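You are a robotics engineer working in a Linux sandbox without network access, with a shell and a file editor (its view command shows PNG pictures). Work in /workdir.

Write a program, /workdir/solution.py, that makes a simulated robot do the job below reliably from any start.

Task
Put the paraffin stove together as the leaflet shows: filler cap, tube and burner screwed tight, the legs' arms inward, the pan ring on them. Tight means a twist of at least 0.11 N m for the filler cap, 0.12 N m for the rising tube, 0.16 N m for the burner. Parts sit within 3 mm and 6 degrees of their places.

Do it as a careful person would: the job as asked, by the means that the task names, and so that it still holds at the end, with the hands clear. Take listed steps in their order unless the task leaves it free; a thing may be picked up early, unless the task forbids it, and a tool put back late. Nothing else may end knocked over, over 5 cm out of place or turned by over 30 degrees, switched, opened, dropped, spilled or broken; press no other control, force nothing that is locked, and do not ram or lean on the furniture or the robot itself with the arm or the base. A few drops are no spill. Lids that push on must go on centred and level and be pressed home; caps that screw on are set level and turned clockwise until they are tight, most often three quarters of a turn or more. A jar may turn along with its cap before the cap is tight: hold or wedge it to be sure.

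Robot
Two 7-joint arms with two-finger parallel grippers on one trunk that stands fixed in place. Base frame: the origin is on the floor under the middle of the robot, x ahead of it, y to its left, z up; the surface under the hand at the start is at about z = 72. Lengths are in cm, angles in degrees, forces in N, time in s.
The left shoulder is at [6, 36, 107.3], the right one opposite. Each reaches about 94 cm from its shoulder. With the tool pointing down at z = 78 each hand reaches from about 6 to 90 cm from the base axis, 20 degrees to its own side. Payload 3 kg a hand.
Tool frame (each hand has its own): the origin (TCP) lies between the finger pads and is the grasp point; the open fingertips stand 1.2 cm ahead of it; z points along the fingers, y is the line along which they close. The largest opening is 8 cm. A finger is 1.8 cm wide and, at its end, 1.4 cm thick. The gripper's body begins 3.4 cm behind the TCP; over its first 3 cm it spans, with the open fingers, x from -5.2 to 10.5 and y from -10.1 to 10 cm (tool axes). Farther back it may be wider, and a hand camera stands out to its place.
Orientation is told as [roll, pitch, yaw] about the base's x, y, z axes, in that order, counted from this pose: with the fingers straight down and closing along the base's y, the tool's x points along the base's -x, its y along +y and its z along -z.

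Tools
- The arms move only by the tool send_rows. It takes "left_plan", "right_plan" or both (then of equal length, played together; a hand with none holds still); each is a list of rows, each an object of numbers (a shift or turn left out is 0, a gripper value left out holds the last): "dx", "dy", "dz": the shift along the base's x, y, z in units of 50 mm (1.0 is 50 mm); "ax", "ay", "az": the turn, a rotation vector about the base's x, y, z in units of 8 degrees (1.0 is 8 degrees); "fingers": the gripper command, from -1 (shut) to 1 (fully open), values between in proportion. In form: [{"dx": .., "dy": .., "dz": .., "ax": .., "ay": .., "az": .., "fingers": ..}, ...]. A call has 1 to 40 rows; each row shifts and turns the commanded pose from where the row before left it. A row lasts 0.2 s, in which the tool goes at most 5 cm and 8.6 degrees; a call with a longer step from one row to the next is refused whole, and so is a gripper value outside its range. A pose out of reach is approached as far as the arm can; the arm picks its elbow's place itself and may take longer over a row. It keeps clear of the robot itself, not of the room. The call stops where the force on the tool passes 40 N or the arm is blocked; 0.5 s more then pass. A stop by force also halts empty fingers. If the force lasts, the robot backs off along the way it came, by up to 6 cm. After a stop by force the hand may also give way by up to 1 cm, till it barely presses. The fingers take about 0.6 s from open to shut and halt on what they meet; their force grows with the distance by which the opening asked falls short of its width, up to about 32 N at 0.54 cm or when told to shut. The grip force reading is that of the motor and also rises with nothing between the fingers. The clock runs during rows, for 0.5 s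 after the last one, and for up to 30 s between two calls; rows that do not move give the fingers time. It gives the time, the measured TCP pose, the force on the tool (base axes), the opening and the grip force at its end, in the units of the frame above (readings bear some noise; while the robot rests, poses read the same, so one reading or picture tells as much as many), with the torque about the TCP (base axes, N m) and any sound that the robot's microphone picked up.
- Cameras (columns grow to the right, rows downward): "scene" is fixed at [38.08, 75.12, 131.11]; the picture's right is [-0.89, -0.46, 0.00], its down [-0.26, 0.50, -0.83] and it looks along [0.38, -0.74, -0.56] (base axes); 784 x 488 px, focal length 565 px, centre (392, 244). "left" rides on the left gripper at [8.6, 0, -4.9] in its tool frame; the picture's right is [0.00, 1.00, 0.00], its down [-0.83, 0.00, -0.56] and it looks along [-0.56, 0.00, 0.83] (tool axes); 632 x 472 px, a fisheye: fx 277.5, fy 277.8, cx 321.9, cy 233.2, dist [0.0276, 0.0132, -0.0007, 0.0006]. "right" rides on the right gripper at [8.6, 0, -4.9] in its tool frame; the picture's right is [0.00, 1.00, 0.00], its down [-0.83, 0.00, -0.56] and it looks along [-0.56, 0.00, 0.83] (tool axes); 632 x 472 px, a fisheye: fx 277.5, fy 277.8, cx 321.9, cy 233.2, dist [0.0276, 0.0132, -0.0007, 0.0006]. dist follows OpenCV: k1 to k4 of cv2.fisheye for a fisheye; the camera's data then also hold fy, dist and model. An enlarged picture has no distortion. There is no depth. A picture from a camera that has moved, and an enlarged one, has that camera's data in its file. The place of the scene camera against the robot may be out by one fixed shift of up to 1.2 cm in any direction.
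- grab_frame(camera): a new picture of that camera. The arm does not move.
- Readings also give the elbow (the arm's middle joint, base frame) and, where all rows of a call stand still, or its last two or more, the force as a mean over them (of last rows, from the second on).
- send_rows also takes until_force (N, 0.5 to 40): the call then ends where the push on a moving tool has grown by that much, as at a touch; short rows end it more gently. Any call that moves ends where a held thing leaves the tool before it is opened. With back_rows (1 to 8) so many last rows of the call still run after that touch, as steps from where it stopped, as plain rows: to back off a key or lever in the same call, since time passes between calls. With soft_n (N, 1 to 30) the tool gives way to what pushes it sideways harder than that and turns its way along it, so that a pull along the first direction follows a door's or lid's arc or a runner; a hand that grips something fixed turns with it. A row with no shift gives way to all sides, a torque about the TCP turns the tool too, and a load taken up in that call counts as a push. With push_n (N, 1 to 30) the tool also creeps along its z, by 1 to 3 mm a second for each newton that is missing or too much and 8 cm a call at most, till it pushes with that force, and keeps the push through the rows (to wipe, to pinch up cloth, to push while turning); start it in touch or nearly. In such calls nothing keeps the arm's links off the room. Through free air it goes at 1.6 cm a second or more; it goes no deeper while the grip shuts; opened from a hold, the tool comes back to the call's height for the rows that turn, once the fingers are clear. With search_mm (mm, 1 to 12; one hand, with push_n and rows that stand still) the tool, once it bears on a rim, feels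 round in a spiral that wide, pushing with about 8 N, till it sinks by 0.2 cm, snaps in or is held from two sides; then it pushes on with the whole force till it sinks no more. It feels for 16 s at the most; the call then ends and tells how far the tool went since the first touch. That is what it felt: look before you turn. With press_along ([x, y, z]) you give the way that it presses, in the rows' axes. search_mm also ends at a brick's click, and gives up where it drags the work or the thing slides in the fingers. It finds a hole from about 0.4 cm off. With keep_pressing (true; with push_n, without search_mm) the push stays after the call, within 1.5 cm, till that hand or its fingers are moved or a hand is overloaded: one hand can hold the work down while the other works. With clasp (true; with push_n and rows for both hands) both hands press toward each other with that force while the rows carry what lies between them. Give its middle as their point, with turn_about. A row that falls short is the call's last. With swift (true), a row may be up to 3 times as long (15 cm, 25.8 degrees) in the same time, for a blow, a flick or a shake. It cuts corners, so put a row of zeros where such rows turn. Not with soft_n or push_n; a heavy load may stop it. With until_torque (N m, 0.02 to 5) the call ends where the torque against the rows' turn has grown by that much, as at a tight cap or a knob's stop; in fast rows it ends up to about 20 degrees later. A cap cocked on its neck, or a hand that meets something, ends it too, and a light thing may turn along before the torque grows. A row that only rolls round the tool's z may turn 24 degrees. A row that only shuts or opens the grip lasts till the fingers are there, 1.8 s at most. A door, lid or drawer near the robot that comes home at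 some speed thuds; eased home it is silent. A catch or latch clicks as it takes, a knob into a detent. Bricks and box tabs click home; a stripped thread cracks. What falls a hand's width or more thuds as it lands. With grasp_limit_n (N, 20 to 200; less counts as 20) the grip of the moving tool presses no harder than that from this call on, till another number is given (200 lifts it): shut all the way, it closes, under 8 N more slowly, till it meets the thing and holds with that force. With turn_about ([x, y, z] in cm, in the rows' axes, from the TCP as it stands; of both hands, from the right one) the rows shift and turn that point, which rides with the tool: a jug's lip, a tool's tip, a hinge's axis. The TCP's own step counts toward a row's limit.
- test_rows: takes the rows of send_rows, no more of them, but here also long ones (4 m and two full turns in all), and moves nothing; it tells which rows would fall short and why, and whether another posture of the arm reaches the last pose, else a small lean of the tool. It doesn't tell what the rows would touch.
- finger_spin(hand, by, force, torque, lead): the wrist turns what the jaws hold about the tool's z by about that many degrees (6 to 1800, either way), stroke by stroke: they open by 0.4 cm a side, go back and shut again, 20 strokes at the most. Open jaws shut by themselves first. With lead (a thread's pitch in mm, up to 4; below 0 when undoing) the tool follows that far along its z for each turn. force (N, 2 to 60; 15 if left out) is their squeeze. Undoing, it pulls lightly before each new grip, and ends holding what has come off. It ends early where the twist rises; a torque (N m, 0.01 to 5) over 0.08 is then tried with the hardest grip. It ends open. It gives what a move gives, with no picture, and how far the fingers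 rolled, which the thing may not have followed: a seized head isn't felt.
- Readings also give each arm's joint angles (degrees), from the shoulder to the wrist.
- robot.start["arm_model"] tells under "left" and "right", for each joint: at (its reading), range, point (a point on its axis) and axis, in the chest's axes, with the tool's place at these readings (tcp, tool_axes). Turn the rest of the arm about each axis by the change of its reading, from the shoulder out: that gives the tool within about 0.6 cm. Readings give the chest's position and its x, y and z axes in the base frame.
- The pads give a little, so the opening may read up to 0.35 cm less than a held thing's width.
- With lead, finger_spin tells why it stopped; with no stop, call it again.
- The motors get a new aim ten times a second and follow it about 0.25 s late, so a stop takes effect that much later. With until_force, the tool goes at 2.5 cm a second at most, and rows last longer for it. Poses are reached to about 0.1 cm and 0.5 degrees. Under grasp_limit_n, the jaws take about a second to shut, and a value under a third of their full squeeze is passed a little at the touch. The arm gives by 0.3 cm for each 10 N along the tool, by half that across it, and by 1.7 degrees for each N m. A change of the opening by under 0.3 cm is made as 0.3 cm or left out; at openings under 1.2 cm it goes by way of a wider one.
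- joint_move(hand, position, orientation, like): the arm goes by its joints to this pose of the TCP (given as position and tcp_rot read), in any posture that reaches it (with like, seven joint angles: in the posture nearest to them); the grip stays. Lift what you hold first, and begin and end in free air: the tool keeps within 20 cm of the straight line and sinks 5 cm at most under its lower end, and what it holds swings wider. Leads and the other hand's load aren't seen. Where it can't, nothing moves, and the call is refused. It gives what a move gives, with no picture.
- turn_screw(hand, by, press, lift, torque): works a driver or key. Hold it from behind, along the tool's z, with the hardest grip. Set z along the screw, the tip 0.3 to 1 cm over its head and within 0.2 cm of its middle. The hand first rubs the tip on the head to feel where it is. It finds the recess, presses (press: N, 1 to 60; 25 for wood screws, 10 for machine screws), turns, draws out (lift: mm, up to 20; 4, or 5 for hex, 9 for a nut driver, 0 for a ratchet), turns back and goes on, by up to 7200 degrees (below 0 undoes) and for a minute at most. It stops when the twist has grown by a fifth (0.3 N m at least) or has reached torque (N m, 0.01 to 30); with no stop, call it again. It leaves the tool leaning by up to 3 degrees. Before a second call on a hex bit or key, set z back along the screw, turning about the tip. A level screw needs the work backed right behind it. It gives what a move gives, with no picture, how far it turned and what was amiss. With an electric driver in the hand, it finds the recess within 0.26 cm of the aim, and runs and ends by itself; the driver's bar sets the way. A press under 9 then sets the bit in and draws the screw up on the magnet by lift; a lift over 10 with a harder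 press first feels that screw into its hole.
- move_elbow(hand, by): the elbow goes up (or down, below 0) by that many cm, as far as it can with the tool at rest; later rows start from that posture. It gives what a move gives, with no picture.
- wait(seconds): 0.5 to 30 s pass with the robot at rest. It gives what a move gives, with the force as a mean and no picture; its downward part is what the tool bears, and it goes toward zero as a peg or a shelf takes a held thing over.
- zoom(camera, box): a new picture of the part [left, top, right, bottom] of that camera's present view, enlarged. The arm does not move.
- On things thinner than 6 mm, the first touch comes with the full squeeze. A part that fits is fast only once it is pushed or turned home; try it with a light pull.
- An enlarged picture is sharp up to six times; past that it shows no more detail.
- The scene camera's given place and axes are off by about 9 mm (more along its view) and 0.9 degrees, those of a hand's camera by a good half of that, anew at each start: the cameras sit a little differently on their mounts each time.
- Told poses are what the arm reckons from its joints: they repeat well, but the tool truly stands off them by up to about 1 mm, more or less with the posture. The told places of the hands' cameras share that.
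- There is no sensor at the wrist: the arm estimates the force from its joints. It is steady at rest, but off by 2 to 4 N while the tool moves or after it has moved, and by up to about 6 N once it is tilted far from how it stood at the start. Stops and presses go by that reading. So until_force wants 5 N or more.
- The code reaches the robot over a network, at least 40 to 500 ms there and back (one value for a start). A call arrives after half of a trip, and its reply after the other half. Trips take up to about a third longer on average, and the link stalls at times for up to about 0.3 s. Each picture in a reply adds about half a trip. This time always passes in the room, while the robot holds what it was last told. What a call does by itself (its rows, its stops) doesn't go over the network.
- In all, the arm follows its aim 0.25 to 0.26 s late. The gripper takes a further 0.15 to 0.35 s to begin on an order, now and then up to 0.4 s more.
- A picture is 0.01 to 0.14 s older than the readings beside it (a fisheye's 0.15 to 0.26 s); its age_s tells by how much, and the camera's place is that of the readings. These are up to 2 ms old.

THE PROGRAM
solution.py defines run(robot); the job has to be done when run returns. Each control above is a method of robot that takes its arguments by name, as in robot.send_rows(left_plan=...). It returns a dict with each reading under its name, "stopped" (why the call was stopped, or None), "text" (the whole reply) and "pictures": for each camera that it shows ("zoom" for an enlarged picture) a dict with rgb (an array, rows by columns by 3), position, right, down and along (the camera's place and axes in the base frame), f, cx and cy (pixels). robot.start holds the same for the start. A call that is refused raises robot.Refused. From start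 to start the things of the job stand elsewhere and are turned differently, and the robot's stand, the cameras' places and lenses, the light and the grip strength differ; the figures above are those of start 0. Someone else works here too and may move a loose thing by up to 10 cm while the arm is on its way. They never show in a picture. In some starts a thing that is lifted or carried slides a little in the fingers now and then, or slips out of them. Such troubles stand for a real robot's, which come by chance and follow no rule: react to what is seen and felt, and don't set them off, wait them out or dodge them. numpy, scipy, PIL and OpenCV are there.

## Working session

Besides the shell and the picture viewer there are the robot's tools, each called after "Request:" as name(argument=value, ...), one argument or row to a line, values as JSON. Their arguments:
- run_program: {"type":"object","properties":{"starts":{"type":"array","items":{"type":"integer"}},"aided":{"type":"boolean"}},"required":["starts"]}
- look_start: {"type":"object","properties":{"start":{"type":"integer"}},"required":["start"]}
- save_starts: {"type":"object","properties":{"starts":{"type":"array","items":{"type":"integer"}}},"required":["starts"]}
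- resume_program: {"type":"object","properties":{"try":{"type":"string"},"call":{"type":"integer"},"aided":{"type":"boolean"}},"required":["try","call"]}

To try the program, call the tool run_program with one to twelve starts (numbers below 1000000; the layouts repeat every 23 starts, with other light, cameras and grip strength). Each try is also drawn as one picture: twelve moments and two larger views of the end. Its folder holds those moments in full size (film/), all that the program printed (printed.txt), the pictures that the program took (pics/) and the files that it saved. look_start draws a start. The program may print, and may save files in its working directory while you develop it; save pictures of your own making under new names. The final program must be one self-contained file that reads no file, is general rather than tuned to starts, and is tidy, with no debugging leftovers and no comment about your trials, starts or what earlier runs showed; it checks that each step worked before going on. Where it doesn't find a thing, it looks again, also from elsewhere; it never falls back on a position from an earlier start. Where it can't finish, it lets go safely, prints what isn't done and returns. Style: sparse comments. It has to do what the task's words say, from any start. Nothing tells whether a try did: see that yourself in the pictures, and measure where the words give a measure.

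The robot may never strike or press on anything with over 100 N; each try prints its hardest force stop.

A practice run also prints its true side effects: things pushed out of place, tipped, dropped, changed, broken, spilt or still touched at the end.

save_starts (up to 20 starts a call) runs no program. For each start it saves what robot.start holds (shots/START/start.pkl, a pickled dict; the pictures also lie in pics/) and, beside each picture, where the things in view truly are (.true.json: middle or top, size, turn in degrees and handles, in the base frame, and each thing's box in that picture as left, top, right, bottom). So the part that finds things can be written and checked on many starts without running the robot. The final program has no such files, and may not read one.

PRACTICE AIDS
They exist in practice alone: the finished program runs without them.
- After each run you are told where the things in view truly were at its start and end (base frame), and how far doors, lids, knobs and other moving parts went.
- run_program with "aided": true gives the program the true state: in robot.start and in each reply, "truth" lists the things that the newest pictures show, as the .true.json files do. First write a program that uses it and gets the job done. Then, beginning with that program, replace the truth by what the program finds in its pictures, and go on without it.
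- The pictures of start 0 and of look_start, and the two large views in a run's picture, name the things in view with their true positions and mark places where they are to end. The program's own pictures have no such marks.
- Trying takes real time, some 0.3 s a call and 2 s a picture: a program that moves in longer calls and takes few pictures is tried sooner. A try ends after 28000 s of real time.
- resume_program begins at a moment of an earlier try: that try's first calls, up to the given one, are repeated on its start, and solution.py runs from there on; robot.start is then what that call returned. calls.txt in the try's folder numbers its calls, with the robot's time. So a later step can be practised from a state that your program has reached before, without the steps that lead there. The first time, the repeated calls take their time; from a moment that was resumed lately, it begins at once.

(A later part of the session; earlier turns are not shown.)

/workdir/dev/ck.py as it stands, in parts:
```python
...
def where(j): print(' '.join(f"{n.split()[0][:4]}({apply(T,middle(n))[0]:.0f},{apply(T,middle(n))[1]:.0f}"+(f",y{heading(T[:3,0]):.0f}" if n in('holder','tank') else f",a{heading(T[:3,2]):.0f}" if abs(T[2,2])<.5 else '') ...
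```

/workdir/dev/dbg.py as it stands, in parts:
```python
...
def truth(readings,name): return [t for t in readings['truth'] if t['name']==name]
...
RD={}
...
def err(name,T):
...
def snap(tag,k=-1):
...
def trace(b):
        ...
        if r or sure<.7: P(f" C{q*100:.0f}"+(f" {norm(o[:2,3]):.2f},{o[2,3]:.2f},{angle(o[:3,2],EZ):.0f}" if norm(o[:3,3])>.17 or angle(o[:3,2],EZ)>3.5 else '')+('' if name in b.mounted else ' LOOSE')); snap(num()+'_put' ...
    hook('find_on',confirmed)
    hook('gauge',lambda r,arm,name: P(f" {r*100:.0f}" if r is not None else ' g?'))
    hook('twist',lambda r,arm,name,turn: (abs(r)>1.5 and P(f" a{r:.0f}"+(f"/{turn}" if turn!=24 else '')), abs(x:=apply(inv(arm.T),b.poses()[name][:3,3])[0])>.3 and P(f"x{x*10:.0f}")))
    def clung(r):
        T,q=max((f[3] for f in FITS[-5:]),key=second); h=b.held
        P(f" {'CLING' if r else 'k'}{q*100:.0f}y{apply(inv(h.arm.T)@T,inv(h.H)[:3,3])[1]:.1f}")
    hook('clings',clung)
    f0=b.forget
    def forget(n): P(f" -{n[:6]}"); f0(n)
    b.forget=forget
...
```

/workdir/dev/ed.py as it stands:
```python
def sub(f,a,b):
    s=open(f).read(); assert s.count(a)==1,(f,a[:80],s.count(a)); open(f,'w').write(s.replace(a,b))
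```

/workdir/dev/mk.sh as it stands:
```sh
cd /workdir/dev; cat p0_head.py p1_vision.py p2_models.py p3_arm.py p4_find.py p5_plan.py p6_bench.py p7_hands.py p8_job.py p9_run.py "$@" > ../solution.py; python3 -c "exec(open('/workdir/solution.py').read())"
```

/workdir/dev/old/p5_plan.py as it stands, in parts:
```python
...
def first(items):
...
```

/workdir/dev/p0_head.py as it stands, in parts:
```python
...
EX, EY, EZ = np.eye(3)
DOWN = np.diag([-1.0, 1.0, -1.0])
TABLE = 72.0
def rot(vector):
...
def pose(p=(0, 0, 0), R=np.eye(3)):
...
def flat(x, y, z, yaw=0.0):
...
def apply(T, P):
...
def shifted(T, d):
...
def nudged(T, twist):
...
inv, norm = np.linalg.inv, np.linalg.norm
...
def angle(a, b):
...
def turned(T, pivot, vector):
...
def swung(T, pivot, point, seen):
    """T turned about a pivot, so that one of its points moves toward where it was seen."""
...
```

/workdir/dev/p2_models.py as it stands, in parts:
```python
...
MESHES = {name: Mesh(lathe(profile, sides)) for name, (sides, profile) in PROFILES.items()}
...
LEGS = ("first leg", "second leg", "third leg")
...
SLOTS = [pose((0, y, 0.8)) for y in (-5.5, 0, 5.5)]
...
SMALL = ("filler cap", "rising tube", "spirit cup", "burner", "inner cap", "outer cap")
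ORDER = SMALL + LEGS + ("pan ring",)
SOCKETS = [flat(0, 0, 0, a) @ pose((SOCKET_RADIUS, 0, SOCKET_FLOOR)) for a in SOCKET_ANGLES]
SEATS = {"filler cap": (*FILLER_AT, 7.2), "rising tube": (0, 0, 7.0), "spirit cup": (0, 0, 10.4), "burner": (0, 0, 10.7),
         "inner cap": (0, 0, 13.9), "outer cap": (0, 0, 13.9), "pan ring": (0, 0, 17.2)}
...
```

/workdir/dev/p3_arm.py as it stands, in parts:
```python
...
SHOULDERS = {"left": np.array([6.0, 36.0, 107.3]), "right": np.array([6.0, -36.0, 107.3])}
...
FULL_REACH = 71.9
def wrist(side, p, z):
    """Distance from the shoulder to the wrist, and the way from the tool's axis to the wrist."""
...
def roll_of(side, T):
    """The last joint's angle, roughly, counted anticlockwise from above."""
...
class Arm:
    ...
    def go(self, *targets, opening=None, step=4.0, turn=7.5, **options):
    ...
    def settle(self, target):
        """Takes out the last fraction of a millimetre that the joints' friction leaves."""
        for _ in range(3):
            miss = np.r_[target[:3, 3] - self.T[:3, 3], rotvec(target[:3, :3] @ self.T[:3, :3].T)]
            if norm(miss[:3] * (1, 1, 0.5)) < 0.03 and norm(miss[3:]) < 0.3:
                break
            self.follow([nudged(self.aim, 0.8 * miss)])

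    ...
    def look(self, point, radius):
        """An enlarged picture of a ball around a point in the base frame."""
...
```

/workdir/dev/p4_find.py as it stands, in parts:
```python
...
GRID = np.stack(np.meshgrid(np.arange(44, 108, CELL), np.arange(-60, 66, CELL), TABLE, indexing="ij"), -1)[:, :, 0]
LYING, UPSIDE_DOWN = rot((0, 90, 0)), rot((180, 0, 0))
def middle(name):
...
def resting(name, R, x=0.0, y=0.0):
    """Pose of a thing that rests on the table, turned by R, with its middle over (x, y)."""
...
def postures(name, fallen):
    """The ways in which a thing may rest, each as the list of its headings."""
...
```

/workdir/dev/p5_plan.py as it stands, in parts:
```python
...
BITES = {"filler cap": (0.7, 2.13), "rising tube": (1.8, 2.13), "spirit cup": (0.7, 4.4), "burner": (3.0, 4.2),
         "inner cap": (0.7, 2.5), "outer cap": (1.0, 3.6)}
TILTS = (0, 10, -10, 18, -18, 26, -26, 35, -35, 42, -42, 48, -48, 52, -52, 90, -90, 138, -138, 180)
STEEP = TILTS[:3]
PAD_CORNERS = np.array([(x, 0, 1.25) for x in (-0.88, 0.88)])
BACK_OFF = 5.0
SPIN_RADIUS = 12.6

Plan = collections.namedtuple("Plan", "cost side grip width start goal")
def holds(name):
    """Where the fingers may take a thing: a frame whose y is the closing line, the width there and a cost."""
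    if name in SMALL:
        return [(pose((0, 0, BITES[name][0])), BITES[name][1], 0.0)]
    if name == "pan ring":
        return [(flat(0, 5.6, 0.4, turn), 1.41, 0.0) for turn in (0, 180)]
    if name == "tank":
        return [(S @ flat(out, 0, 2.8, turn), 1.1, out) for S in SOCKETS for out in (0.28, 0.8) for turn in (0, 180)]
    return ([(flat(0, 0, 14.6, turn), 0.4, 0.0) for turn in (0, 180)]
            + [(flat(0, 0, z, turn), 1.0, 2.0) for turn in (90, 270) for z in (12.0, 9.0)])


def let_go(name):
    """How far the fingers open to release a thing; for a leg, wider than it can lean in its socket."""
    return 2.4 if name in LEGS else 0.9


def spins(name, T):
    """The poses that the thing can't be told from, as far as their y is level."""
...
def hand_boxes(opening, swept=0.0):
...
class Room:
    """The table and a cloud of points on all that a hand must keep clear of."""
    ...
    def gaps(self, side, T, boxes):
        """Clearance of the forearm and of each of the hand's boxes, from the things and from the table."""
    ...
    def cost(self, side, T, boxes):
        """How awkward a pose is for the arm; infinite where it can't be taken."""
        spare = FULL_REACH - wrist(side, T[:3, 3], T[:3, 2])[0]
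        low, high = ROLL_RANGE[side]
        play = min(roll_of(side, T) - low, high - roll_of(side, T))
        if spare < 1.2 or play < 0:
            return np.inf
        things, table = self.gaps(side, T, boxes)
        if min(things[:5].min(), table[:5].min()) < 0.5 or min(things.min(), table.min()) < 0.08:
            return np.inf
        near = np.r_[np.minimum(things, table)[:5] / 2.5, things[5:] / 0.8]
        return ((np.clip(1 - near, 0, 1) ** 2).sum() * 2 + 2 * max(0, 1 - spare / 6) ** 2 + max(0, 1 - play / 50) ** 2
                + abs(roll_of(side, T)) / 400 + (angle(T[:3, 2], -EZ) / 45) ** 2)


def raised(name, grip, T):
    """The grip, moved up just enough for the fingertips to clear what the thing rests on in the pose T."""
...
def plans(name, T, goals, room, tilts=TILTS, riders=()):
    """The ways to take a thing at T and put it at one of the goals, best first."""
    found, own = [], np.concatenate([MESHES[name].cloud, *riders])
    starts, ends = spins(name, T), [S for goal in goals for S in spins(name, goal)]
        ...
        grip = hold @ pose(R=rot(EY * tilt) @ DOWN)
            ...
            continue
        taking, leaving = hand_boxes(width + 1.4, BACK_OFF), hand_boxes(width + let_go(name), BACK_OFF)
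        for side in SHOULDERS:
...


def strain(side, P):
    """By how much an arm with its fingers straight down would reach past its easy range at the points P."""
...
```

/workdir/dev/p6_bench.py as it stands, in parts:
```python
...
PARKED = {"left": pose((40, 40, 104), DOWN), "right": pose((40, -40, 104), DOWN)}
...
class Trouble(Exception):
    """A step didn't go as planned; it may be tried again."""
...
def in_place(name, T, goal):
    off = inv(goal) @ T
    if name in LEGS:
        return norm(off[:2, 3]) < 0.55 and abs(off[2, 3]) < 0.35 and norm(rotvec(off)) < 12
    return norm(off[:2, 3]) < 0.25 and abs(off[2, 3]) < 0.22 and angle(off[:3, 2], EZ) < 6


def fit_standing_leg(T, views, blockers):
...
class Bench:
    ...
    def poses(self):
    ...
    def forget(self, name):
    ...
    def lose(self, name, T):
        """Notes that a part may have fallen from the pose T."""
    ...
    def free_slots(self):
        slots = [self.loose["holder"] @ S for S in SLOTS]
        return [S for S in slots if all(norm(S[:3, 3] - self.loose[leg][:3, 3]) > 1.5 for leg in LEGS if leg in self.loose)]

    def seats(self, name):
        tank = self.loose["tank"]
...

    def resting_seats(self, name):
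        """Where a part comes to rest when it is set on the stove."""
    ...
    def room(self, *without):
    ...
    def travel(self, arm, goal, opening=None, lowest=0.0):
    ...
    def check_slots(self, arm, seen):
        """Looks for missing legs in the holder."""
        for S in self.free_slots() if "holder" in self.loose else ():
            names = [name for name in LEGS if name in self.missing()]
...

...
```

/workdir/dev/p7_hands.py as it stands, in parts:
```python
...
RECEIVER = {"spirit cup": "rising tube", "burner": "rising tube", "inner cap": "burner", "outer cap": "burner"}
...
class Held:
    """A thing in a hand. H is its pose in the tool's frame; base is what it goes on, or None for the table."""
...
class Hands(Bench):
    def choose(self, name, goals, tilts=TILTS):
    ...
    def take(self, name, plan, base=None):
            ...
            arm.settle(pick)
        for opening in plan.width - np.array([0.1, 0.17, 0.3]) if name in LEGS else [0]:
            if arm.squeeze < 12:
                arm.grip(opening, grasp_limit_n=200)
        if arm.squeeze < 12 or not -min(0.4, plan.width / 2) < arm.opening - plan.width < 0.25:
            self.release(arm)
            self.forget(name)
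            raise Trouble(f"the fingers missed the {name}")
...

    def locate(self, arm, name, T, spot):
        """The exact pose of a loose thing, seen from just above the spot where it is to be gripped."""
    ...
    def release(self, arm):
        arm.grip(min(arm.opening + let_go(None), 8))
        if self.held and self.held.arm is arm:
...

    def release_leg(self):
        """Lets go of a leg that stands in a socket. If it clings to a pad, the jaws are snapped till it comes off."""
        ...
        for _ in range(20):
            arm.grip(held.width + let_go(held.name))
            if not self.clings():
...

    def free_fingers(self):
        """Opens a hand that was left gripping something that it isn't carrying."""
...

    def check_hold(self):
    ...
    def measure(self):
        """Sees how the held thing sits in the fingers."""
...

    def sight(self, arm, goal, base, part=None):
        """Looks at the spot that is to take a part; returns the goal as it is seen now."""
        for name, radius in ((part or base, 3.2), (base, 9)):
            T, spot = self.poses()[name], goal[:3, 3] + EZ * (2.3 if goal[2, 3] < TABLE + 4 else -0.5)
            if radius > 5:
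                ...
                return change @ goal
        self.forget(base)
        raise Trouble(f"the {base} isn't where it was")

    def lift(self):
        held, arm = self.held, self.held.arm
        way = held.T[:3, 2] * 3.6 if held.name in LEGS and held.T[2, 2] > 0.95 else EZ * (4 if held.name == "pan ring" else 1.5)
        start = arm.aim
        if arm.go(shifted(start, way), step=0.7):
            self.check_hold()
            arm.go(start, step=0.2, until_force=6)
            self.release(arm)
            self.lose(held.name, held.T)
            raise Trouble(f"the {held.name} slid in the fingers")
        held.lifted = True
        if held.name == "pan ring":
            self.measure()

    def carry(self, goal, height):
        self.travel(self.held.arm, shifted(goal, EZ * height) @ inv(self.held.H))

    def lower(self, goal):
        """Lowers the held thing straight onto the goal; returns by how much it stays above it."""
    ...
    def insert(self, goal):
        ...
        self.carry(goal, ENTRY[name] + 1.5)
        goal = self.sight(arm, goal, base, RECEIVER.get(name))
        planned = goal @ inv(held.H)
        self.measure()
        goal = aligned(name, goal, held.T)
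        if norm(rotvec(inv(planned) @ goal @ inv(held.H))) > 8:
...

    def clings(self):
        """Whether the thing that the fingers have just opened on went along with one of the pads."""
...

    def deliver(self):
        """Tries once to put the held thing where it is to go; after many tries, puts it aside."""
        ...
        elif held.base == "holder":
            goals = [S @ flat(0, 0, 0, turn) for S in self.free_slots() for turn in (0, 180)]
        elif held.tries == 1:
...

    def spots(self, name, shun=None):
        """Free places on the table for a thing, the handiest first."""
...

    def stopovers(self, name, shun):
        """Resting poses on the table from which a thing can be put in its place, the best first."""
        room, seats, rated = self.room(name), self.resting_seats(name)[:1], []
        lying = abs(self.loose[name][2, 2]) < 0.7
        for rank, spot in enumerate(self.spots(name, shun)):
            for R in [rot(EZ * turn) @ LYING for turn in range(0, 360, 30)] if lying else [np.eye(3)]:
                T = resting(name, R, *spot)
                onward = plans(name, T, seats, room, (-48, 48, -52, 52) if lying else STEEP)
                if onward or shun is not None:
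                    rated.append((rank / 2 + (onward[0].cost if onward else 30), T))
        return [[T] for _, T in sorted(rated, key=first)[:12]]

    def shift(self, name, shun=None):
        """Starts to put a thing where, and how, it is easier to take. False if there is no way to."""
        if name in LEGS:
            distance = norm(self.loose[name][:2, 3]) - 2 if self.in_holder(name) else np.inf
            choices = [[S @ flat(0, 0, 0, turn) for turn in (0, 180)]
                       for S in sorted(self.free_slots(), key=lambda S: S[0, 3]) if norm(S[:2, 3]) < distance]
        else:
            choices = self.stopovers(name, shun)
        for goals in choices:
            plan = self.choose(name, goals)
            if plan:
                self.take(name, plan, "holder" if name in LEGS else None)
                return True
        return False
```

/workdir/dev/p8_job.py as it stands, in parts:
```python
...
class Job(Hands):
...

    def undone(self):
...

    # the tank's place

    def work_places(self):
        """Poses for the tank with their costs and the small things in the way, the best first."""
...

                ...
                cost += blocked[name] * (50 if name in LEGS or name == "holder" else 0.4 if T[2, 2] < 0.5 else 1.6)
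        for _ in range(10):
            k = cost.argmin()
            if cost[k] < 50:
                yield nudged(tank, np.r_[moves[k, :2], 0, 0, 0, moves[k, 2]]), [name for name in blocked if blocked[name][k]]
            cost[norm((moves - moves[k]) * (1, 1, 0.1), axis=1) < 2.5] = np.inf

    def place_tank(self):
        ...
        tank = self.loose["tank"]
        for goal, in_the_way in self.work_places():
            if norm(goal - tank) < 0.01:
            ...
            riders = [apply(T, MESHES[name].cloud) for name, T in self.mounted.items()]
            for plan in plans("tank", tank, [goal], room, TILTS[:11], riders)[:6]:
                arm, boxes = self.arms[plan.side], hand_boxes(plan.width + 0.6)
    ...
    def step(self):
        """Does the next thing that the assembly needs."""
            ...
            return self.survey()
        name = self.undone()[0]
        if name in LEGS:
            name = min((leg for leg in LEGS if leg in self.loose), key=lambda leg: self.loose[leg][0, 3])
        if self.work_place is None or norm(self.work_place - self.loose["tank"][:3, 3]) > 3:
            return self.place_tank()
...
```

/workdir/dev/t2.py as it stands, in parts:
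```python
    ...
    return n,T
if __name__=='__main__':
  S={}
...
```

```bash
cd /workdir/dev && python3 - <<'E'
exec(open('ed.py').read())
sub('p5_plan.py','''    return ([(flat(0, 0, 14.6, turn), 0.4, 0.0) for turn in (0, 180)]
            + [(flat(0, 0, z, turn), 1.0, 2.0) for turn in (90, 270) for z in (12.0, 9.0)])


def let_go(name):
    """How far the fingers open to release a thing; for a leg, wider than it can lean in its socket."""
    return 2.4 if name in LEGS else 0.9
''','''    return [(flat(x, 0, z, turn), width, cost) for turn in (90, 270)
            for x, z, width, cost in ((-1.45, 15.25, 3.9, 0.0), (-1.45, 15.6, 3.9, 1.5), (0, 12, 1.0, 3.0))]
''')
sub('p5_plan.py','BACK_OFF = 5.0\n','BACK_OFF = 5.0\nLET_GO = 0.9\n')
sub('p5_plan.py','width + let_go(name)','width + LET_GO')
sub('p7_hands.py','''        for opening in plan.width - np.array([0.1, 0.17, 0.3]) if name in LEGS else [0]:
            if arm.squeeze < 12:
                arm.grip(opening, grasp_limit_n=200)
        if arm.squeeze < 12 or not -min(0.4, plan.width / 2) < arm.opening - plan.width < 0.25:
''','''        if name in LEGS and T[2, 2] < 0.5:
            arm.go(shifted(arm.aim, -0.4 * EZ), step=0.1, until_force=6)
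            arm.go(shifted(arm.aim, 0.05 * EZ))
        arm.grip(0, grasp_limit_n=200)
        if not -0.4 < arm.opening - plan.width < 0.25:
''')
sub('p7_hands.py','arm.opening + let_go(None)','arm.opening + LET_GO')
s=open('p7_hands.py').read()
a=s.index('    def release_leg'); b=s.index('    def free_fingers'); s=s[:a]+s[b:]
a=s.index('    def clings'); b=s.index('    def deliver'); s=s[:a]+s[b:]
open('p7_hands.py','w').write(s)
sub('p7_hands.py','''        if name in LEGS:
            self.release_leg()
        else:
            self.release(arm)
''','''        self.release(arm)
''')
sub('p7_hands.py','held.width + let_go(held.name)','held.width + LET_GO')
sub('p7_hands.py','''    def sight(self, arm, goal, base, part=None):
        """Looks at the spot that is to take a part; returns the goal as it is seen now."""
        for name, radius in ((part or base, 3.2), (base, 9)):
''','''    def sight(self, arm, goal, base, part=None):
        """Looks at the spot that takes a part; returns the goal as it is seen now, or None if its base has gone."""
        for name, radius in ((part or base, 3.2), (base, 9)):
''')
sub('p7_hands.py','''        self.forget(base)
        raise Trouble(f"the {base} isn't where it was")

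    def lift(self):
        held, arm = self.held, self.held.arm
        way = held.T[:3, 2] * 3.6 if held.name in LEGS and held.T[2, 2] > 0.95 else EZ * (4 if held.name == "pan ring" else 1.5)
        start = arm.aim
        if arm.go(shifted(start, way), step=0.7):
            self.check_hold()
            arm.go(start, step=0.2, until_force=6)
            self.release(arm)
            self.lose(held.name, held.T)
            raise Trouble(f"the {held.name} slid in the fingers")
''','''        self.forget(base)
        return None

    def lift(self):
        """Raises the gripped thing. A leg is first set upright, so that it doesn't jam in its slot."""
        held, arm, T = self.held, self.held.arm, self.held.T
        start, height = arm.aim, 4 if held.name == "pan ring" else 1.5
        slot = next((S for S in self.free_slots() if held.name in LEGS and norm((S - T)[:3, 3]) < 1 and T[2, 2] > 0.95), None)
        if held.name in LEGS and T[2, 2] > 0.95:
            pivot = apply(T, (0, 0, 1.3))
            start, height = swung(start, pivot, pivot + T[:3, 2], pivot + EZ), 3.6
        stopped = arm.go(start, shifted(start, EZ * height), step=0.5)
        if stopped or (slot is not None and self.sight(arm, slot, "holder") is None):
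            self.check_hold()
            arm.go(start, step=0.2, until_force=6)
            self.release(arm)
            self.lose(held.name, held.T)
            raise Trouble(f"the {held.name} didn't come away cleanly")
''')
sub('p7_hands.py','''        goal = self.sight(arm, goal, base, RECEIVER.get(name))
''','''        goal = self.sight(arm, goal, base, RECEIVER.get(name))
        if goal is None:
            raise Trouble(f"the {base} isn't where it was")
''')
sub('p6_bench.py','''        slots = [self.loose["holder"] @ S for S in SLOTS]
''','''        slots = [self.loose["holder"] @ S for S in SLOTS if "holder" in self.loose]
''')
sub('p6_bench.py','''for S in self.free_slots() if "holder" in self.loose else ():''','''for S in self.free_slots():''')
sub('p3_arm.py','''            if norm(miss[:3] * (1, 1, 0.5)) < 0.03 and norm(miss[3:]) < 0.3:
''','''            if norm(miss[:3] * (1, 1, 0.5)) < 0.03 and norm(miss[3:]) < 0.3 or norm(miss) > 3:
''')
s=open('dbg.py').read()
a=s.index('    def clung(r)'); b=s.index('    f0=b.forget'); open('dbg.py','w').write(s[:a]+s[b:])
E
cat > e13.py <<'E'
def legz(T):
    c=apply(T,(-1.45,0,8)); return min(truth(RD['r'],'stove leg'),key=lambda t:norm(t['centre']-c))
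rng=np.random.default_rng(1)
def cycle(b,arm,name,grip,limit,noise,lift=1.0):
    T=b.loose[name]; pick=T@grip
    arm.go(shifted(pick,-5*pick[:3,2]),opening=5.5,step=2)
    T,s=b.locate(arm,name,T,pick[:3,3]); b.loose[name]=T; pick=T@grip
    RD['k']=RD.get('k',0)+1
    snap(f"loc{RD['k']:02d}",[i for i,f in enumerate(FITS) if f[3][0] is T][-1])
    print(f"\n{RD['k']} L{s*100:.0f} {err(name,T)} lean{np.degrees(T[2,:2]).round(1)}",end='')
    arm.go(pick,step=1.0); arm.settle(pick)
    arm.grip(0,grasp_limit_n=limit); w=arm.opening
    if w>3:
        b.held=Held(arm,name,T); b.held.H[1,3]-=apply(b.held.H,grip[:3,3])[1]; del b.loose[name]
        b.lift(); b.measure(); print(err(name,b.held.T),end='')
        S=min(b.free_slots(),key=lambda S:norm((S-T)[:3,3])); S=min((S,S@flat(0,0,0,180)),key=lambda S:norm(S-T))
        up=shifted(S,EZ*3.3)@inv(b.held.H); arm.go(up); arm.settle(up)
        print(f" g{b.lower(S):.2f}",end='')
        arm.go(shifted(arm.aim,EZ*1))
        arm.grip(4.8); b.held=None; b.loose[name]=S
    else: arm.grip(5.5)
    arm.look(arm.T[:3,3],3); up=legz(T)['centre'][2]-80.8
    print(f" {w*100:.0f}"+(f"STUCK" if up>.25 else ''),end='')
    arm.go(shifted(arm.aim,-5*arm.aim[:3,2]),step=2)
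    return up<=.25
def run(robot):
    b=Job(robot); name='second leg'; arm=b.arms['right']; T=b.loose[name]
    for n,tilt in ((8,0),(6,26)):
        grips=[flat(-1.45,0,15.25,a)@pose(R=rot(EY*t)@DOWN) for a in (90,270) for t in (tilt,-tilt)]
        grip=min(grips,key=lambda g:abs(roll_of('right',T@g))+100*(T@g)[0,2]*-1); pick=T@grip
        b.travel(arm,shifted(pick,-5*pick[:3,2]),5.5,TABLE+22)
        for i in range(n):
            if not cycle(b,arm,name,grip,200,0): return
E
sh mk.sh dbg.py e11.py e13.py
```

```text
(no output)
```

Request:
resume_program(
  try="024_start8",
  call=651,
  aided=true,
)

```text
start 8: the program ran to its end; ended at 1347 s after 292 calls; force stops 0; side effects: none; picture: runs/045_start8/film.png
truly, at the start (base frame, cm): stove tank middle [76.7, 5.7, 76.0], turned -112.0 degrees; stove leg middle [73.5, -8.1, 80.8], turned -89.0 degrees; stove leg middle [79.0, -7.9, 80.8], turned -89.0 degrees; stove leg middle [84.5, -7.8, 80.8], turned -89.0 degrees; pan ring middle [65.9, -24.6, 72.4], turned 57.0 degrees; spirit cup middle [61.6, -3.1, 72.6], turned -62.0 degrees; inner burner cap middle [78.5, 24.3, 72.6], turned -53.0 degrees; outer burner cap middle [62.0, 39.1, 72.9], turned -30.0 degrees; filler cap middle [78.8, 18.6, 72.7], turned 19.0 degrees; rising tube middle [81.8, 44.1, 73.1], turned -54.0 degrees; burner middle [61.6, 16.1, 74.0], turned -98.0 degrees; leg holder middle [79.3, -9.4, 73.8], turned -89.0 degrees
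truly, at the end (base frame, cm): stove tank middle [68.6, 6.9, 76.0], turned 170.0 degrees; stove leg middle [68.5, 2.3, 82.0], turned -100.0 degrees; stove leg middle [77.7, -7.9, 80.7], turned -89.0 degrees; stove leg middle [83.2, -8.1, 80.8], turned -89.0 degrees; pan ring middle [65.9, -24.6, 72.4], turned 57.0 degrees; spirit cup middle [69.4, 7.6, 83.0], turned -80.0 degrees; outer burner cap middle [69.4, 7.6, 86.8], turned -60.0 degrees; filler cap middle [70.2, 11.9, 79.9], turned -3.0 degrees; rising tube middle [69.4, 7.6, 81.4], turned -19.0 degrees; burner middle [69.4, 7.6, 84.7], turned -137.0 degrees; leg holder middle [78.2, -9.7, 73.8], turned -89.0 degrees; leaflet middle [105.8, 2.9, 85.3], turned -106.0 degrees

1 L83 e(0,-1,0)y-0 lean[0.2 2. ] S76 H79e(0,-1,0)y-0 g0.00 381
2 L86 e(0,-1,0)y-0 lean[ 0.9 -3.8] S78 H79e(0,-1,1)y-0 g0.03 386
3 L89 e(0,-1,-1)y0 lean[ 1.6 -3.5] S78 H78e(0,0,0)y-0 g0.05 384
4 L90 e(0,-1,-1)y-0 lean[ 2.  -0.1] S77 H82e(0,-1,0)y-1 g0.07 384
5 L81 e(0,-1,0)y-0 lean[ 0.2 -3.6] S76 H80e(0,0,0)y-0 g0.00 386
6 L85 e(0,-1,0)y-0 lean[0.4 3.8] S78 H81e(1,-1,0)y-0 g0.05 384
7 L79 e(1,0,0)y0 lean[ 0.2 -3.7] S76 H79e(1,0,0)y-0 g0.03 384
8 L89 e(0,-1,0)y0 lean[ 1.5 -3.7] S78 H78 d0.9/1e(0,0,1)y-1 g0.08 386
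9 L86 e(0,-1,0)y0 lean[0.4 3.7] S79 H86e(1,0,0)y-1 g0.04 386
10 L88 e(0,-1,0)y-1 lean[ 0.2 -2.9] S81 H81e(0,-1,0)y-0 g0.03 386
11 L86 e(0,-1,0)y-1 lean[ 0.2 -3.6] S78 H85e(0,-1,0)y-0 g-0.03 384
12 L92 e(0,0,0)y-0 lean[ 2. -0.] S79 H85e(1,-1,0)y-1 g-0.04 386
13 L85 e(-1,-1,0)y-1 lean[ 0.4 -2.9] S74 H82e(1,-1,0)y-2e(1,-1,0)y-2 g-0.00 384
14 L87 e(0,-1,0)y-1 lean[ 0.1 -3.3] S77 H83e(0,0,0)y-0 g-0.04 384
```

```bash
cd /workdir/dev && cat > sim.py <<'E'
exec(open('ck.py').read())
class FA:
    def __init__(s,side): s.side=side; s.T=s.aim=PARKED[side]; s.opening=8; s.squeeze=0
    def can_reach(s,*a): return True
def clear(j,name,T,gap):
    c=apply(T,MESHES[name].cloud)
    if c[:,0].min()<j.edge+1 or c[:,0].max()>j.edge+36: return False
    o=[apply(S,MESHES[n].cloud)[::2,:2] for n,S in j.poses().items() if n!=name]
    return not o or cKDTree(np.concatenate(o)).query(c[::2,:2])[0].min()>gap
class Sim(Job):
    def __init__(j,seed,drop):
        r=j.rng=np.random.default_rng(seed); j.drop=drop; j.log=[]
        j.loose={}; j.mounted={}; j.held=None; j.arms={k:FA(k) for k in SHOULDERS}; j.tight=set(); j.work_place=None; j.bad_places=[]; j.lost_at=[]; j.upset=set(); j.rounds=1
        j.edge=r.uniform(54,58); dy=r.uniform(-7,7); e=j.edge
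        j.bare=(GRID[...,0]>e)&(GRID[...,1]<56+dy); j.leaflet=(1,flat(e+40,5,72))
        def put(n,x,y,R,gap):
            while True:
                T=resting(n,R(),r.uniform(*x),r.uniform(*y)+dy)
                if clear(j,n,T,gap): j.loose[n]=T; return
        any_=lambda: rot(EZ*r.uniform(0,360))
        put('tank',(e+10,e+28),(1,7),any_,0)
        put('holder',(e+10,e+25),(-20,-7),lambda: rot(EZ*r.uniform(-122,-60)),1.5)
        for n,S in zip(LEGS,SLOTS): j.loose[n]=j.loose['holder']@S
        put('pan ring',(e+9,e+32),(-38,-20),any_,2.5)
        for n in SMALL: put(n,(e+3,e+33),(0,43),(lambda: any_()@LYING) if n=='rising tube' else any_,3.5)
    def reaches(j,*a): return True
    def check_hold(j): pass
    def free_fingers(j): pass
    def scan(j,*a,**k): return False
    def survey(j,*a): pass
    def lift(j): j.held.lifted=True
    def take(j,name,plan,base=None):
        arm=j.arms[plan.side]; arm.T=arm.aim=plan.start@plan.grip; arm.opening=plan.width
        j.held=Held(arm,name,plan.start,plan.goal,base); j.log.append(f"{name[:4]}{'>'+(base or 'table')[:3] if base!='tank' else ''}"+(f"[{plan.cost:.0f}]" if plan.cost>5.5 else ''))
        if name!='tank': del j.loose[name]
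        return True
    def drag_tank(j,plan):
        j.loose['tank']=plan.goal; j.work_place=plan.goal[:3,3]; j.log.append('T')
    def falls(j,goal):
        h=j.held; r=j.rng
        if r.random()>=j.drop: return False
        j.held=None; j.upset.add(h.name); s=r.random()**2
        for k in range(300):
            ways=postures(h.name,True); way=ways[r.integers(len(ways))]
            T=resting(h.name,rot(EZ*r.uniform(0,360))@way[0],*((h.T*(1-s)+goal*s)[:2,3]+r.normal(0,2+k/20+3*(h.name in LEGS),2)))
            if clear(j,h.name,T,0.3): break
        j.loose[h.name]=T; j.log.append('DROP'); return True
    def insert(j,goal):
        h=j.held
        if j.falls(goal): return
        if h.base=='tank': j.mounted[h.name]=inv(j.loose['tank'])@goal
        else: j.loose[h.name]=goal
        j.held=None
    def set_down(j,goal):
        h=j.held
        if j.falls(goal): return
        j.loose[h.name]=goal; j.held=None
    def screw(j,arm,name):
        j.loose['tank']=turned(j.loose['tank'],j.poses()[name][:3,3],-EZ*j.rng.uniform(12,28)); j.mounted[name]=pose(SEATS[name]); j.tight.add(name)
def play(seed,drop,stop=None):
    j=Sim(seed,drop); setbacks=steps=0; t0=time.time(); j.worst=0
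    while j.undone() and setbacks<6 and steps<24:
        before=len(j.undone()); t1=time.time()
        try: j.step()
        except Trouble as t:
            setbacks+=1; j.log.append('!'+str(t).split()[-3][:4])
            if stop: return j
        steps+=1; j.worst=max(j.worst,time.time()-t1)
        if len(j.undone())<before: setbacks=steps=0
    j.time=time.time()-t0
    return j
if __name__=='__main__' and len(sys.argv)>2:
    drop=float(sys.argv[1]); bad=0; n=0; acts=0
    for seed in eval(sys.argv[2]):
        j=play(seed,drop); n+=1; bad+=bool(j.undone()); acts+=len(j.log)
        if j.undone() or len(j.log)>14+8*(drop>0) or any(l[0]=='!' for l in j.log):
            print(seed,'FAIL' if j.undone() else 'ok',' '.join(j.log)[-230:],f"{j.time:.0f}s/{j.worst:.0f}",flush=True)
    print('failed',bad,'of',n,'acts',acts/n)
E
export OMP_NUM_THREADS=1 OPENBLAS_NUM_THREADS=1; (timeout 550 python3 sim.py 0 "range(0,25)" > /tmp/a.txt &  timeout 550 python3 sim.py 0 "range(25,50)" > /tmp/b.txt; wait); cat /tmp/a.txt /tmp/b.txt
```

```text
0 FAIL T fill !tube T !tube T !tube burn>tab T !tube !tube !tube 91s/24
3 FAIL T fill !tube T !tube T !tube T !tube T !tube T !tube 15s/2
6 FAIL T fill !tube T !tube T !tube T !tube T !tube T !tube 16s/2
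10 FAIL T !cap T !cap T !cap T !cap T !cap T !cap 13s/1
13 ok T fill !tube T risi spir burn inne oute firs seco thir pan  5s/1
15 FAIL fill risi[6] spir burn inne !cap T !cap T !cap T !cap T !cap T !cap 18s/2
20 FAIL T fill !tube burn>tab T !tube T !tube !tube !tube !tube 159s/47
21 FAIL !cap T !cap T !cap T !cap T !cap T !cap 12s/1
23 FAIL fill risi spir burn !cap T !cap T !cap T !cap T !cap T !cap 15s/2
failed 8 of 25 acts 11.76
25 FAIL T fill risi>tab risi spir burn !cap T !cap T !cap T !cap T !cap T !cap 21s/2
27 FAIL T fill risi !cup T !cup T !cup T !cup T !cup T !cup 14s/1
29 ok T fill risi spir burn !cap T inne oute firs seco thir pan  9s/3
30 FAIL T fill risi spir burn inne oute firs seco thir>hol !leg !leg !leg !leg !leg !leg 19s/3
35 FAIL T fill risi spir !burn T !burn T !burn T !burn oute>tab T !burn T !burn 19s/3
39 ok T fill risi>tab risi !cup T spir[6] burn inne oute firs seco thir pan  8s/2
40 ok !cap T fill risi>tab risi spir burn inne oute firs seco thir pan  8s/1
42 ok T fill !tube spir>tab T risi>tab risi spir burn inne oute firs seco thir pan  10s/3
46 ok burn>tab T fill risi>tab risi !cup inne>tab T spir[6] burn inne oute firs seco thir pan  15s/3
47 FAIL T fill !tube T !tube T !tube T !tube T !tube T !tube 17s/2
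failed 5 of 25 acts 13.0
```

```bash
cd /workdir/dev && cat > t8.py <<'E'
import sys; args=sys.argv[1:]; sys.argv=sys.argv[:1]
exec(open('sim.py').read())
def why(j,name,T=None):
    T=j.loose[name] if T is None else T; room=j.room(name); P=j.poses()
    for side in SHOULDERS:
        c=collections.Counter(); best=np.inf
        for hold,w,_ in holds(name):
          for S in spins(name,T):
            for tilt in TILTS:
                g=hold@pose(R=rot(EY*tilt)@DOWN)
                if (S@g)[2,2]<-.55:
                    G=S@raised(name,g,S); sp=FULL_REACH-wrist(side,G[:3,3],G[:3,2])[0]
                    if sp>1.2:
                        B=hand_boxes(w+1.4,BACK_OFF); th,tb=room.gaps(side,G,B); k=room.cost(side,G,B)
                        c[f"{angle(G[:3,2],-EZ):.0f}:"+("ok" if k<99 else f"th{th.argmin()}" if th[:5].min()<.5 or th.min()<.08 else f"tb{tb.argmin()}" if tb[:5].min()<.5 or tb.min()<.08 else 'roll')]+=1
        if c: print('    ',side,f"{norm(T[:2,3]-SHOULDERS[side][:2]):.0f}",' '.join(sorted(c))[:200])
for seed in eval(args[1]):
    j=play(seed,float(args[0]),True); name=j.undone()[0]
    if name in LEGS: name=min((leg for leg in LEGS if leg in j.loose), key=lambda leg: j.loose[leg][0, 3])
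    print(seed,name,f"edge{j.edge:.0f}",end=' '); where(j); why(j,name)
E
OMP_NUM_THREADS=1 python3 t8.py 0 "(0,3,6,10,15,20,21,23,25,27,30,35,47)"
```

```text
0 rising tube edge57 tank(67,4,y-3) hold(76,-14,y-65) firs(71,-16) seco(76,-14) thir(81,-11) pan(85,-41) risi(69,15,a-165) spir(63,26) burn(78,13) inne(89,26) oute(74,35)
     left 68 0:th1 38:th1 42:th1 48:th1 55:th1
     right 83 38:th1 42:th1 48:th1 55:th1
3 rising tube edge54 tank(67,-6,y-94) hold(72,-22,y-95) firs(66,-21) seco(72,-22) thir(77,-22) pan(66,-35) risi(86,9,a-94) spir(84,21) burn(66,28) inne(78,32) oute(78,12)
6 rising tube edge56 tank(65,3,y106) hold(76,-18,y-83) firs(71,-19) seco(76,-18) thir(82,-17) pan(68,-39) risi(85,16,a75) spir(86,0) burn(80,32) inne(72,21) oute(65,17)
10 filler cap edge58 tank(68,0,y-62) hold(82,-13,y-96) firs(77,-13) seco(82,-13) thir(88,-14) pan(80,-29) fill(89,2) risi(65,35,a-92) spir(86,9) burn(80,32) inne(74,21) oute(83,21)
15 outer cap edge57 tank(67,10,y58) hold(78,-11,y-113) firs(72,-9) seco(78,-11) thir(83,-13) pan(86,-27) oute(87,8)
     left 85 35:th0 42:th0 48:th0 52:th0
20 rising tube edge55 tank(72,9,y39) hold(67,-8,y-118) firs(62,-5) seco(67,-8) thir(71,-10) pan(74,-27) risi(77,23,a168) spir(67,39) burn(62,16) inne(77,29) oute(66,23)
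     left 74 0:th1 38:th1 42:th1 48:th1 55:th1
21 filler cap edge57 tank(69,6,y-104) hold(73,-17,y-61) firs(69,-20) seco(73,-17) thir(78,-14) pan(82,-33) fill(90,10) risi(81,11,a-53) spir(80,20) burn(68,22) inne(88,32) oute(72,37)
23 inner cap edge57 tank(70,8,y-19) hold(70,-15,y-69) firs(65,-17) seco(70,-15) thir(75,-13) pan(77,-29) inne(88,3) oute(85,42)
25 inner cap edge55 tank(70,2,y24) hold(68,-17,y-114) firs(63,-15) seco(68,-17) thir(73,-19) pan(76,-34) inne(85,-6) oute(81,18)
     right 85 26:th0 35:th0 42:th0 48:th0 52:th0
27 spirit cup edge57 tank(68,3,y-5) hold(67,-20,y-73) firs(62,-22) seco(67,-20) thir(72,-18) pan(86,-24) spir(87,-1) burn(86,39) inne(61,34) oute(62,17)
30 third leg edge55 tank(72,1,y-67) hold(70,-20,y-68) pan(78,-34) thir(65,-22)
     left 82 18:ok 26:ok 35:ok 42:ok 48:ok 52:ok
     right 60 0:ok 10:ok 18:ok 26:ok 35:ok 42:ok 42:roll 48:ok 48:roll 52:ok 52:roll
35 burner edge55 tank(66,1,y-84) hold(79,-10,y-72) firs(74,-12) seco(79,-10) thir(84,-8) pan(65,-38) burn(87,2) inne(73,36) oute(59,12)
47 rising tube edge57 tank(65,13,y142) hold(70,-5,y-102) firs(65,-4) seco(70,-5) thir(75,-6) pan(70,-21) risi(87,12,a-103) spir(62,27) burn(83,45) inne(82,35) oute(80,23)
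```

```bash
cd /workdir/dev && python3 - <<'E'
exec(open('ed.py').read())
sub('p5_plan.py','''        return [(pose((0, 0, BITES[name][0])), BITES[name][1], 0.0)]
''','''        lengthwise = [pose(middle(name), LYING @ rot(EZ * turn)) for turn in (90, 270)]
        return [(pose((0, 0, BITES[name][0])), BITES[name][1], 0.0)] + [(T, 2 * T[2, 3], 1.5) for T in lengthwise]
''')
sub('p5_plan.py','26, -26, 35, -35, 42,','26, -26, 31, -31, 36, -36, 42,')
sub('p5_plan.py','if spare < 1.2 or play < 0:','if spare < 0.5 or play < 0:')
sub('p5_plan.py','2 * max(0, 1 - spare / 6) ** 2','2 * max(0, 1 - spare / 6) ** 2 + max(0, 1.5 - spare)')
sub('p8_job.py','''        for _ in range(10):
            k = cost.argmin()
            if cost[k] < 50:
                yield nudged(tank, np.r_[moves[k, :2], 0, 0, 0, moves[k, 2]]), [name for name in blocked if blocked[name][k]]
            cost[norm((moves - moves[k]) * (1, 1, 0.1), axis=1) < 2.5] = np.inf
''','''        rated, hindrance = [], self.hindrance()
        while cost.min() < 50 and len(rated) < 200 and sum(c < cost.min() for c, *_ in rated) < 10:
            k = cost.argmin()
            goal = nudged(tank, np.r_[moves[k, :2], 0, 0, 0, moves[k, 2]])
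            rated.append((cost[k] + hindrance(goal), goal, [name for name in blocked if blocked[name][k]]))
            cost[norm((moves - moves[k]) * (1, 1, 0.1), axis=1) < 2.5] = np.inf
        return sorted(rated, key=first)[:10]

    def hindrance(self):
        """A function that rates how much the stove, at some pose, keeps the arms from the parts that are hard to take."""
        stove, awkward = [MESHES["tank"].cloud], []
        for name in ORDER:
            T = self.loose.get(name)
            if T is not None and (T[2, 2] < 0.5 or min(strain(side, T[:3, 3]) for side in SHOULDERS) > 4):
                picks = plans(name, T, [T], self.room(name, "tank", *self.mounted))[:60]
                due = name == self.due()
                awkward.append((30 if due else 2, np.concatenate(stove)[::2], picks[::1 if due else 4]))
            stove.append(apply(SOCKETS[LEGS.index(name)] if name in LEGS else pose(SEATS[name]), MESHES[name].cloud))

        def rate(goal):
            rooms = ((weight, Room(apply(goal, cloud)), picks) for weight, cloud, picks in awkward)
            return sum(weight for weight, room, picks in rooms if all(
                room.cost(p.side, p.start @ p.grip, hand_boxes(p.width + 2.4, BACK_OFF)) == np.inf for p in picks))

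        return rate
''')
sub('p8_job.py','for goal, in_the_way in self.work_places():','for _, goal, in_the_way in self.work_places():')
sub('p8_job.py','TILTS[:11]','TILTS[:13]')
sub('p8_job.py','''    # the tank's place
''','''    def due(self):
        """The part to fit next; of the legs, the nearest."""
        name = self.undone()[0]
        return min((leg for leg in LEGS if leg in self.loose), key=lambda leg: self.loose[leg][0, 3]) if name in LEGS else name

    # the tank's place
''')
sub('p8_job.py','''        name = self.undone()[0]
        if name in LEGS:
            name = min((leg for leg in LEGS if leg in self.loose), key=lambda leg: self.loose[leg][0, 3])
        if self.work_place''','''        name = self.due()
        if self.work_place''')
E
python3 -c "
exec(open('ck.py').read())
for h in holds('rising tube'): print(h[0].round(1),h[1:])"
export OMP_NUM_THREADS=1 OPENBLAS_NUM_THREADS=1; (timeout 550 python3 sim.py 0 "(0,3,6,10,13,15,20,21,23)" > /tmp/a.txt &  timeout 550 python3 sim.py 0 "(25,27,29,30,35,39,40,42,46,47)" > /tmp/b.txt; wait); cat /tmp/a.txt /tmp/b.txt
```

```text
[[1.  0.  0.  0. ]
 [0.  1.  0.  0. ]
 [0.  0.  1.  1.8]
 [0.  0.  0.  1. ]] (2.13, 0.0)
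[[ 0.  -0.   1.   0. ]
 [ 1.   0.   0.   0. ]
 [-0.   1.   0.   2.4]
 [ 0.   0.   0.   1. ]] (np.float64(4.7), 1.5)
[[-0.   0.   1.   0. ]
 [-1.  -0.   0.   0. ]
 [ 0.  -1.   0.   2.4]
 [ 0.   0.   0.   1. ]] (np.float64(4.7), 1.5)
6 ok T fill risi>tab risi !cup inne>tab oute>tab T spir[7] burn inne oute firs seco thir>hol thir pan  16s/3
10 FAIL T !cap T !cap T !cap T !cap T !cap T !cap 31s/4
13 ok T fill !tube T risi spir burn inne oute firs seco thir pan  7s/2
15 ok fill risi[6] spir burn inne !cap T oute[6] firs seco thir[8] pan  9s/2
21 FAIL T !cap T !cap T !cap T !cap T !cap T !cap 21s/3
23 FAIL fill risi spir burn !cap T !cap T !cap T !cap T !cap T !cap 20s/2
failed 3 of 9 acts 13.0
25 FAIL T fill risi>tab risi spir burn !cap T !cap T !cap T !cap T !cap T !cap 25s/2
27 FAIL T fill risi !cup T !cup T !cup T !cup T !cup T !cup 20s/2
30 ok T fill risi spir burn inne oute firs seco thir>hol !leg T thir pan  7s/1
35 ok T fill risi spir !burn oute>tab T burn[8] inne oute firs seco thir>hol thir pan  13s/4
42 ok T fill !tube spir>tab T risi>tab risi spir burn inne oute firs seco thir pan  12s/3
failed 2 of 10 acts 13.5
```

```bash
cd /workdir/dev && python3 - <<'E'
exec(open('ed.py').read())
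s=open('p7_hands.py').read()
a=s.index('    def stopovers')
s=s[:a]+'''    def stopovers(self, name, shun):
        """Resting poses from which a thing can be put in its place, with their bases, the best first."""
        room, seats, here, rated = self.room(name), self.resting_seats(name), self.loose[name], []
        lying = abs(here[2, 2]) < 0.7
        for S in self.slot_poses() if name in LEGS else ():
            onward = plans(name, S, seats, room)
            if onward or lying:
                rated.append((onward[0].cost - 20 if onward else -10, S, "holder"))
        if name in LEGS:
            seats, rest = seats + self.slot_poses(), rot(EX * 90 * np.sign(here[2, 1]))
        else:
            rest = LYING if lying else np.eye(3)
        for rank, spot in enumerate(self.spots(name, shun) if lying or name not in LEGS else ()):
            for turn in range(0, 360, 30) if lying else [0]:
                T = resting(name, rot(EZ * turn) @ rest, *spot)
                onward = plans(name, T, seats, room, SLANTED if lying else STEEP)
                if onward or shun is not None:
                    rated.append((rank / 2 + (onward[0].cost if onward else 30), T, None))
        return sorted(rated, key=first)[:20]

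    def shift(self, name, shun=None):
        """Starts to put a thing where, and how, it is easier to take. False if there is no way to."""
        here = self.loose[name]
        for _, T, base in self.stopovers(name, shun) if plans(name, here, [here], self.room(name)) else ():
            plan = self.choose(name, [T])
            if plan:
                self.take(name, plan, base)
                return True
        return False
'''
open('p7_hands.py','w').write(s)
sub('p7_hands.py','goals = [S @ flat(0, 0, 0, turn) for S in self.free_slots() for turn in (0, 180)]','goals = self.slot_poses()')
sub('p6_bench.py','''    def seats(self, name):''','''    def slot_poses(self):
        return [S @ flat(0, 0, 0, turn) for S in self.free_slots() for turn in (0, 180)]

    def seats(self, name):''')
sub('p5_plan.py','STEEP = TILTS[:3]\n','STEEP, SLANTED = TILTS[:3], (42, -42, 48, -48, 52, -52)\n')
sub('sim.py','''    o=[apply(S''','''    if name in SMALL and gap>1 and min(norm(T[:2,3]-S[:2]) for S in SHOULDERS.values())>86.7: return False
    o=[apply(S''')
E
export OMP_NUM_THREADS=1 OPENBLAS_NUM_THREADS=1; (timeout 570 python3 sim.py 0.2 "range(100,125)" > /tmp/a.txt &  timeout 570 python3 sim.py 0.2 "range(125,150)" > /tmp/b.txt; wait); cat /tmp/a.txt /tmp/b.txt
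```

```text
100 FAIL fill risi>tab risi DROP risi>tab risi spir DROP !cup T !cup T !cup T !cup burn>tab oute>tab T !cup T !cup 35s/5
101 FAIL T fill risi>tab risi spir burn inne oute firs DROP !leg T !leg T !leg T !leg T !leg T !leg 26s/3
102 ok T fill DROP fill !tube T risi>tab[6] risi spir burn inne oute firs seco thir pan  9s/2
103 FAIL risi>tab DROP T fill DROP !cap inne>tab risi>tab DROP T fill risi spir burn inne oute DROP !cap T oute>tab[6] oute[7] firs seco DROP !leg T !leg T !leg T !leg T !leg T !leg 31s/6
104 FAIL fill risi spir burn DROP burn inne DROP !cap T !cap T !cap T !cap T !cap T !cap 15s/2
107 ok T fill DROP !cap T fill DROP !cap inne>tab oute>tab T fill>tab fill risi spir burn inne oute DROP !cap T oute>tab oute firs seco thir DROP thir>hol[6] thir DROP thir>hol thir pan  36s/6
108 ok T fill risi>tab risi spir burn inne DROP !cap T inne>tab inne[6] oute firs seco thir pan  DROP pan  DROP pan  DROP pan  14s/3
109 ok T fill risi spir burn inne oute firs seco thir DROP !leg T !leg T !leg T !leg T !leg T thir>tab[7] thir>hol thir pan  36s/4
110 ok T fill risi>tab[6] risi spir burn DROP burn>tab[6] DROP burn DROP burn DROP burn>tab burn DROP burn inne oute firs seco thir pan  17s/4
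111 FAIL T fill risi>tab DROP risi[8] DROP risi DROP risi spir burn DROP burn inne oute DROP oute DROP oute firs seco DROP !leg T !leg T !leg T !leg T !leg T !leg 13s/2
112 FAIL fill risi spir burn inne oute DROP !cap T !cap T !cap T !cap T !cap T !cap 17s/2
113 FAIL T fill risi spir DROP !cup T !cup T !cup oute>tab T !cup T !cup inne>tab T !cup 27s/5
114 ok T fill risi>tab[12] risi spir burn inne oute firs seco DROP !leg T !leg T seco>tab[6] seco thir pan  20s/4
115 FAIL T fill risi>tab risi spir burn inne oute firs DROP firs>tab seco firs DROP !leg T !leg !leg T !leg !leg T !leg 14s/3
116 ok fill risi[8] spir burn inne oute firs DROP !leg T firs>tab firs seco DROP seco DROP thir !leg T seco>hol DROP !leg T seco>tab seco>hol seco pan  20s/3
119 FAIL T fill risi spir burn DROP burn>tab[7] burn inne DROP !cap !cap !cap !cap !cap !cap 35s/6
120 ok T fill risi DROP risi spir[6] burn inne oute DROP oute>tab oute firs DROP firs seco DROP !leg T !leg T seco thir pan  14s/4
122 ok T fill risi spir DROP !cup T spir burn inne oute firs seco thir pan  DROP pan  8s/2
123 FAIL T fill DROP !cap T !cap T !cap T !cap T !cap T !cap 18s/3
124 FAIL T fill risi>tab DROP risi>tab risi DROP risi spir burn DROP burn>tab burn inne oute firs seco DROP thir seco>hol seco DROP !leg T !leg T !leg T !leg T !leg T !leg 38s/4
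failed 11 of 25 acts 21.12
125 FAIL risi>tab T fill DROP !cap inne>tab risi>tab !cap !cap !cap !cap !cap 98s/15
126 FAIL fill>tab T fill risi spir burn inne oute DROP oute>tab oute DROP oute firs seco thir DROP !leg T !leg T !leg T !leg T !leg T !leg 16s/4
127 FAIL !cap !cap !cap !cap !cap !cap 23s/4
128 FAIL T fill risi>tab risi DROP !tube spir>tab burn>tab !tube !tube !tube !tube !tube 57s/8
129 FAIL T fill risi>tab DROP risi spir burn inne DROP inne DROP inne DROP inne DROP !cap T inne oute DROP !cap T !cap T !cap T !cap T !cap T !cap 31s/3
130 FAIL T fill risi spir DROP !cup T !cup T !cup T !cup T !cup inne>tab DROP T !cup 21s/4
131 FAIL T fill risi spir burn DROP burn inne oute DROP !cap T !cap T !cap T !cap T !cap T !cap 17s/2
132 FAIL spir>tab T fill risi spir burn DROP burn inne oute firs seco thir DROP !leg T !leg T !leg T !leg T !leg T !leg 14s/4
133 ok T fill risi spir burn inne DROP inne oute firs DROP !leg T firs>tab firs DROP seco !leg T firs>tab firs thir pan  13s/3
135 FAIL inne>tab T fill risi>tab risi spir burn inne oute firs seco thir DROP !leg T !leg T !leg T !leg T !leg T !leg 16s/4
136 FAIL T fill DROP !cap T !cap T !cap T !cap T !cap T !cap 12s/1
137 FAIL T fill risi>tab risi spir DROP !cup T !cup T !cup T !cup T !cup T !cup 16s/2
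139 ok fill risi spir burn inne !cap T oute[6] firs seco thir pan  5s/1
140 FAIL T fill risi>tab risi spir burn inne[9] DROP !cap T !cap T inne[7] oute DROP oute>tab DROP oute firs seco DROP !leg T !leg T !leg T !leg T !leg T !leg 22s/4
141 FAIL fill DROP !cap T !cap T !cap burn>tab T !cap T !cap T !cap 15s/3
143 FAIL T fill risi spir burn !cap T inne[6] oute firs seco DROP thir DROP !leg T !leg T !leg T !leg T !leg T !leg 13s/2
146 FAIL T fill DROP fill risi spir DROP spir DROP spir burn DROP burn>tab[7] burn DROP burn inne DROP !cap T !cap T !cap T !cap T !cap T !cap 23s/3
147 ok T !cap T fill[6] risi spir burn DROP burn inne oute firs seco thir pan  9s/2
149 FAIL !cap !cap !cap !cap !cap !cap 20s/3
failed 16 of 25 acts 18.4
```

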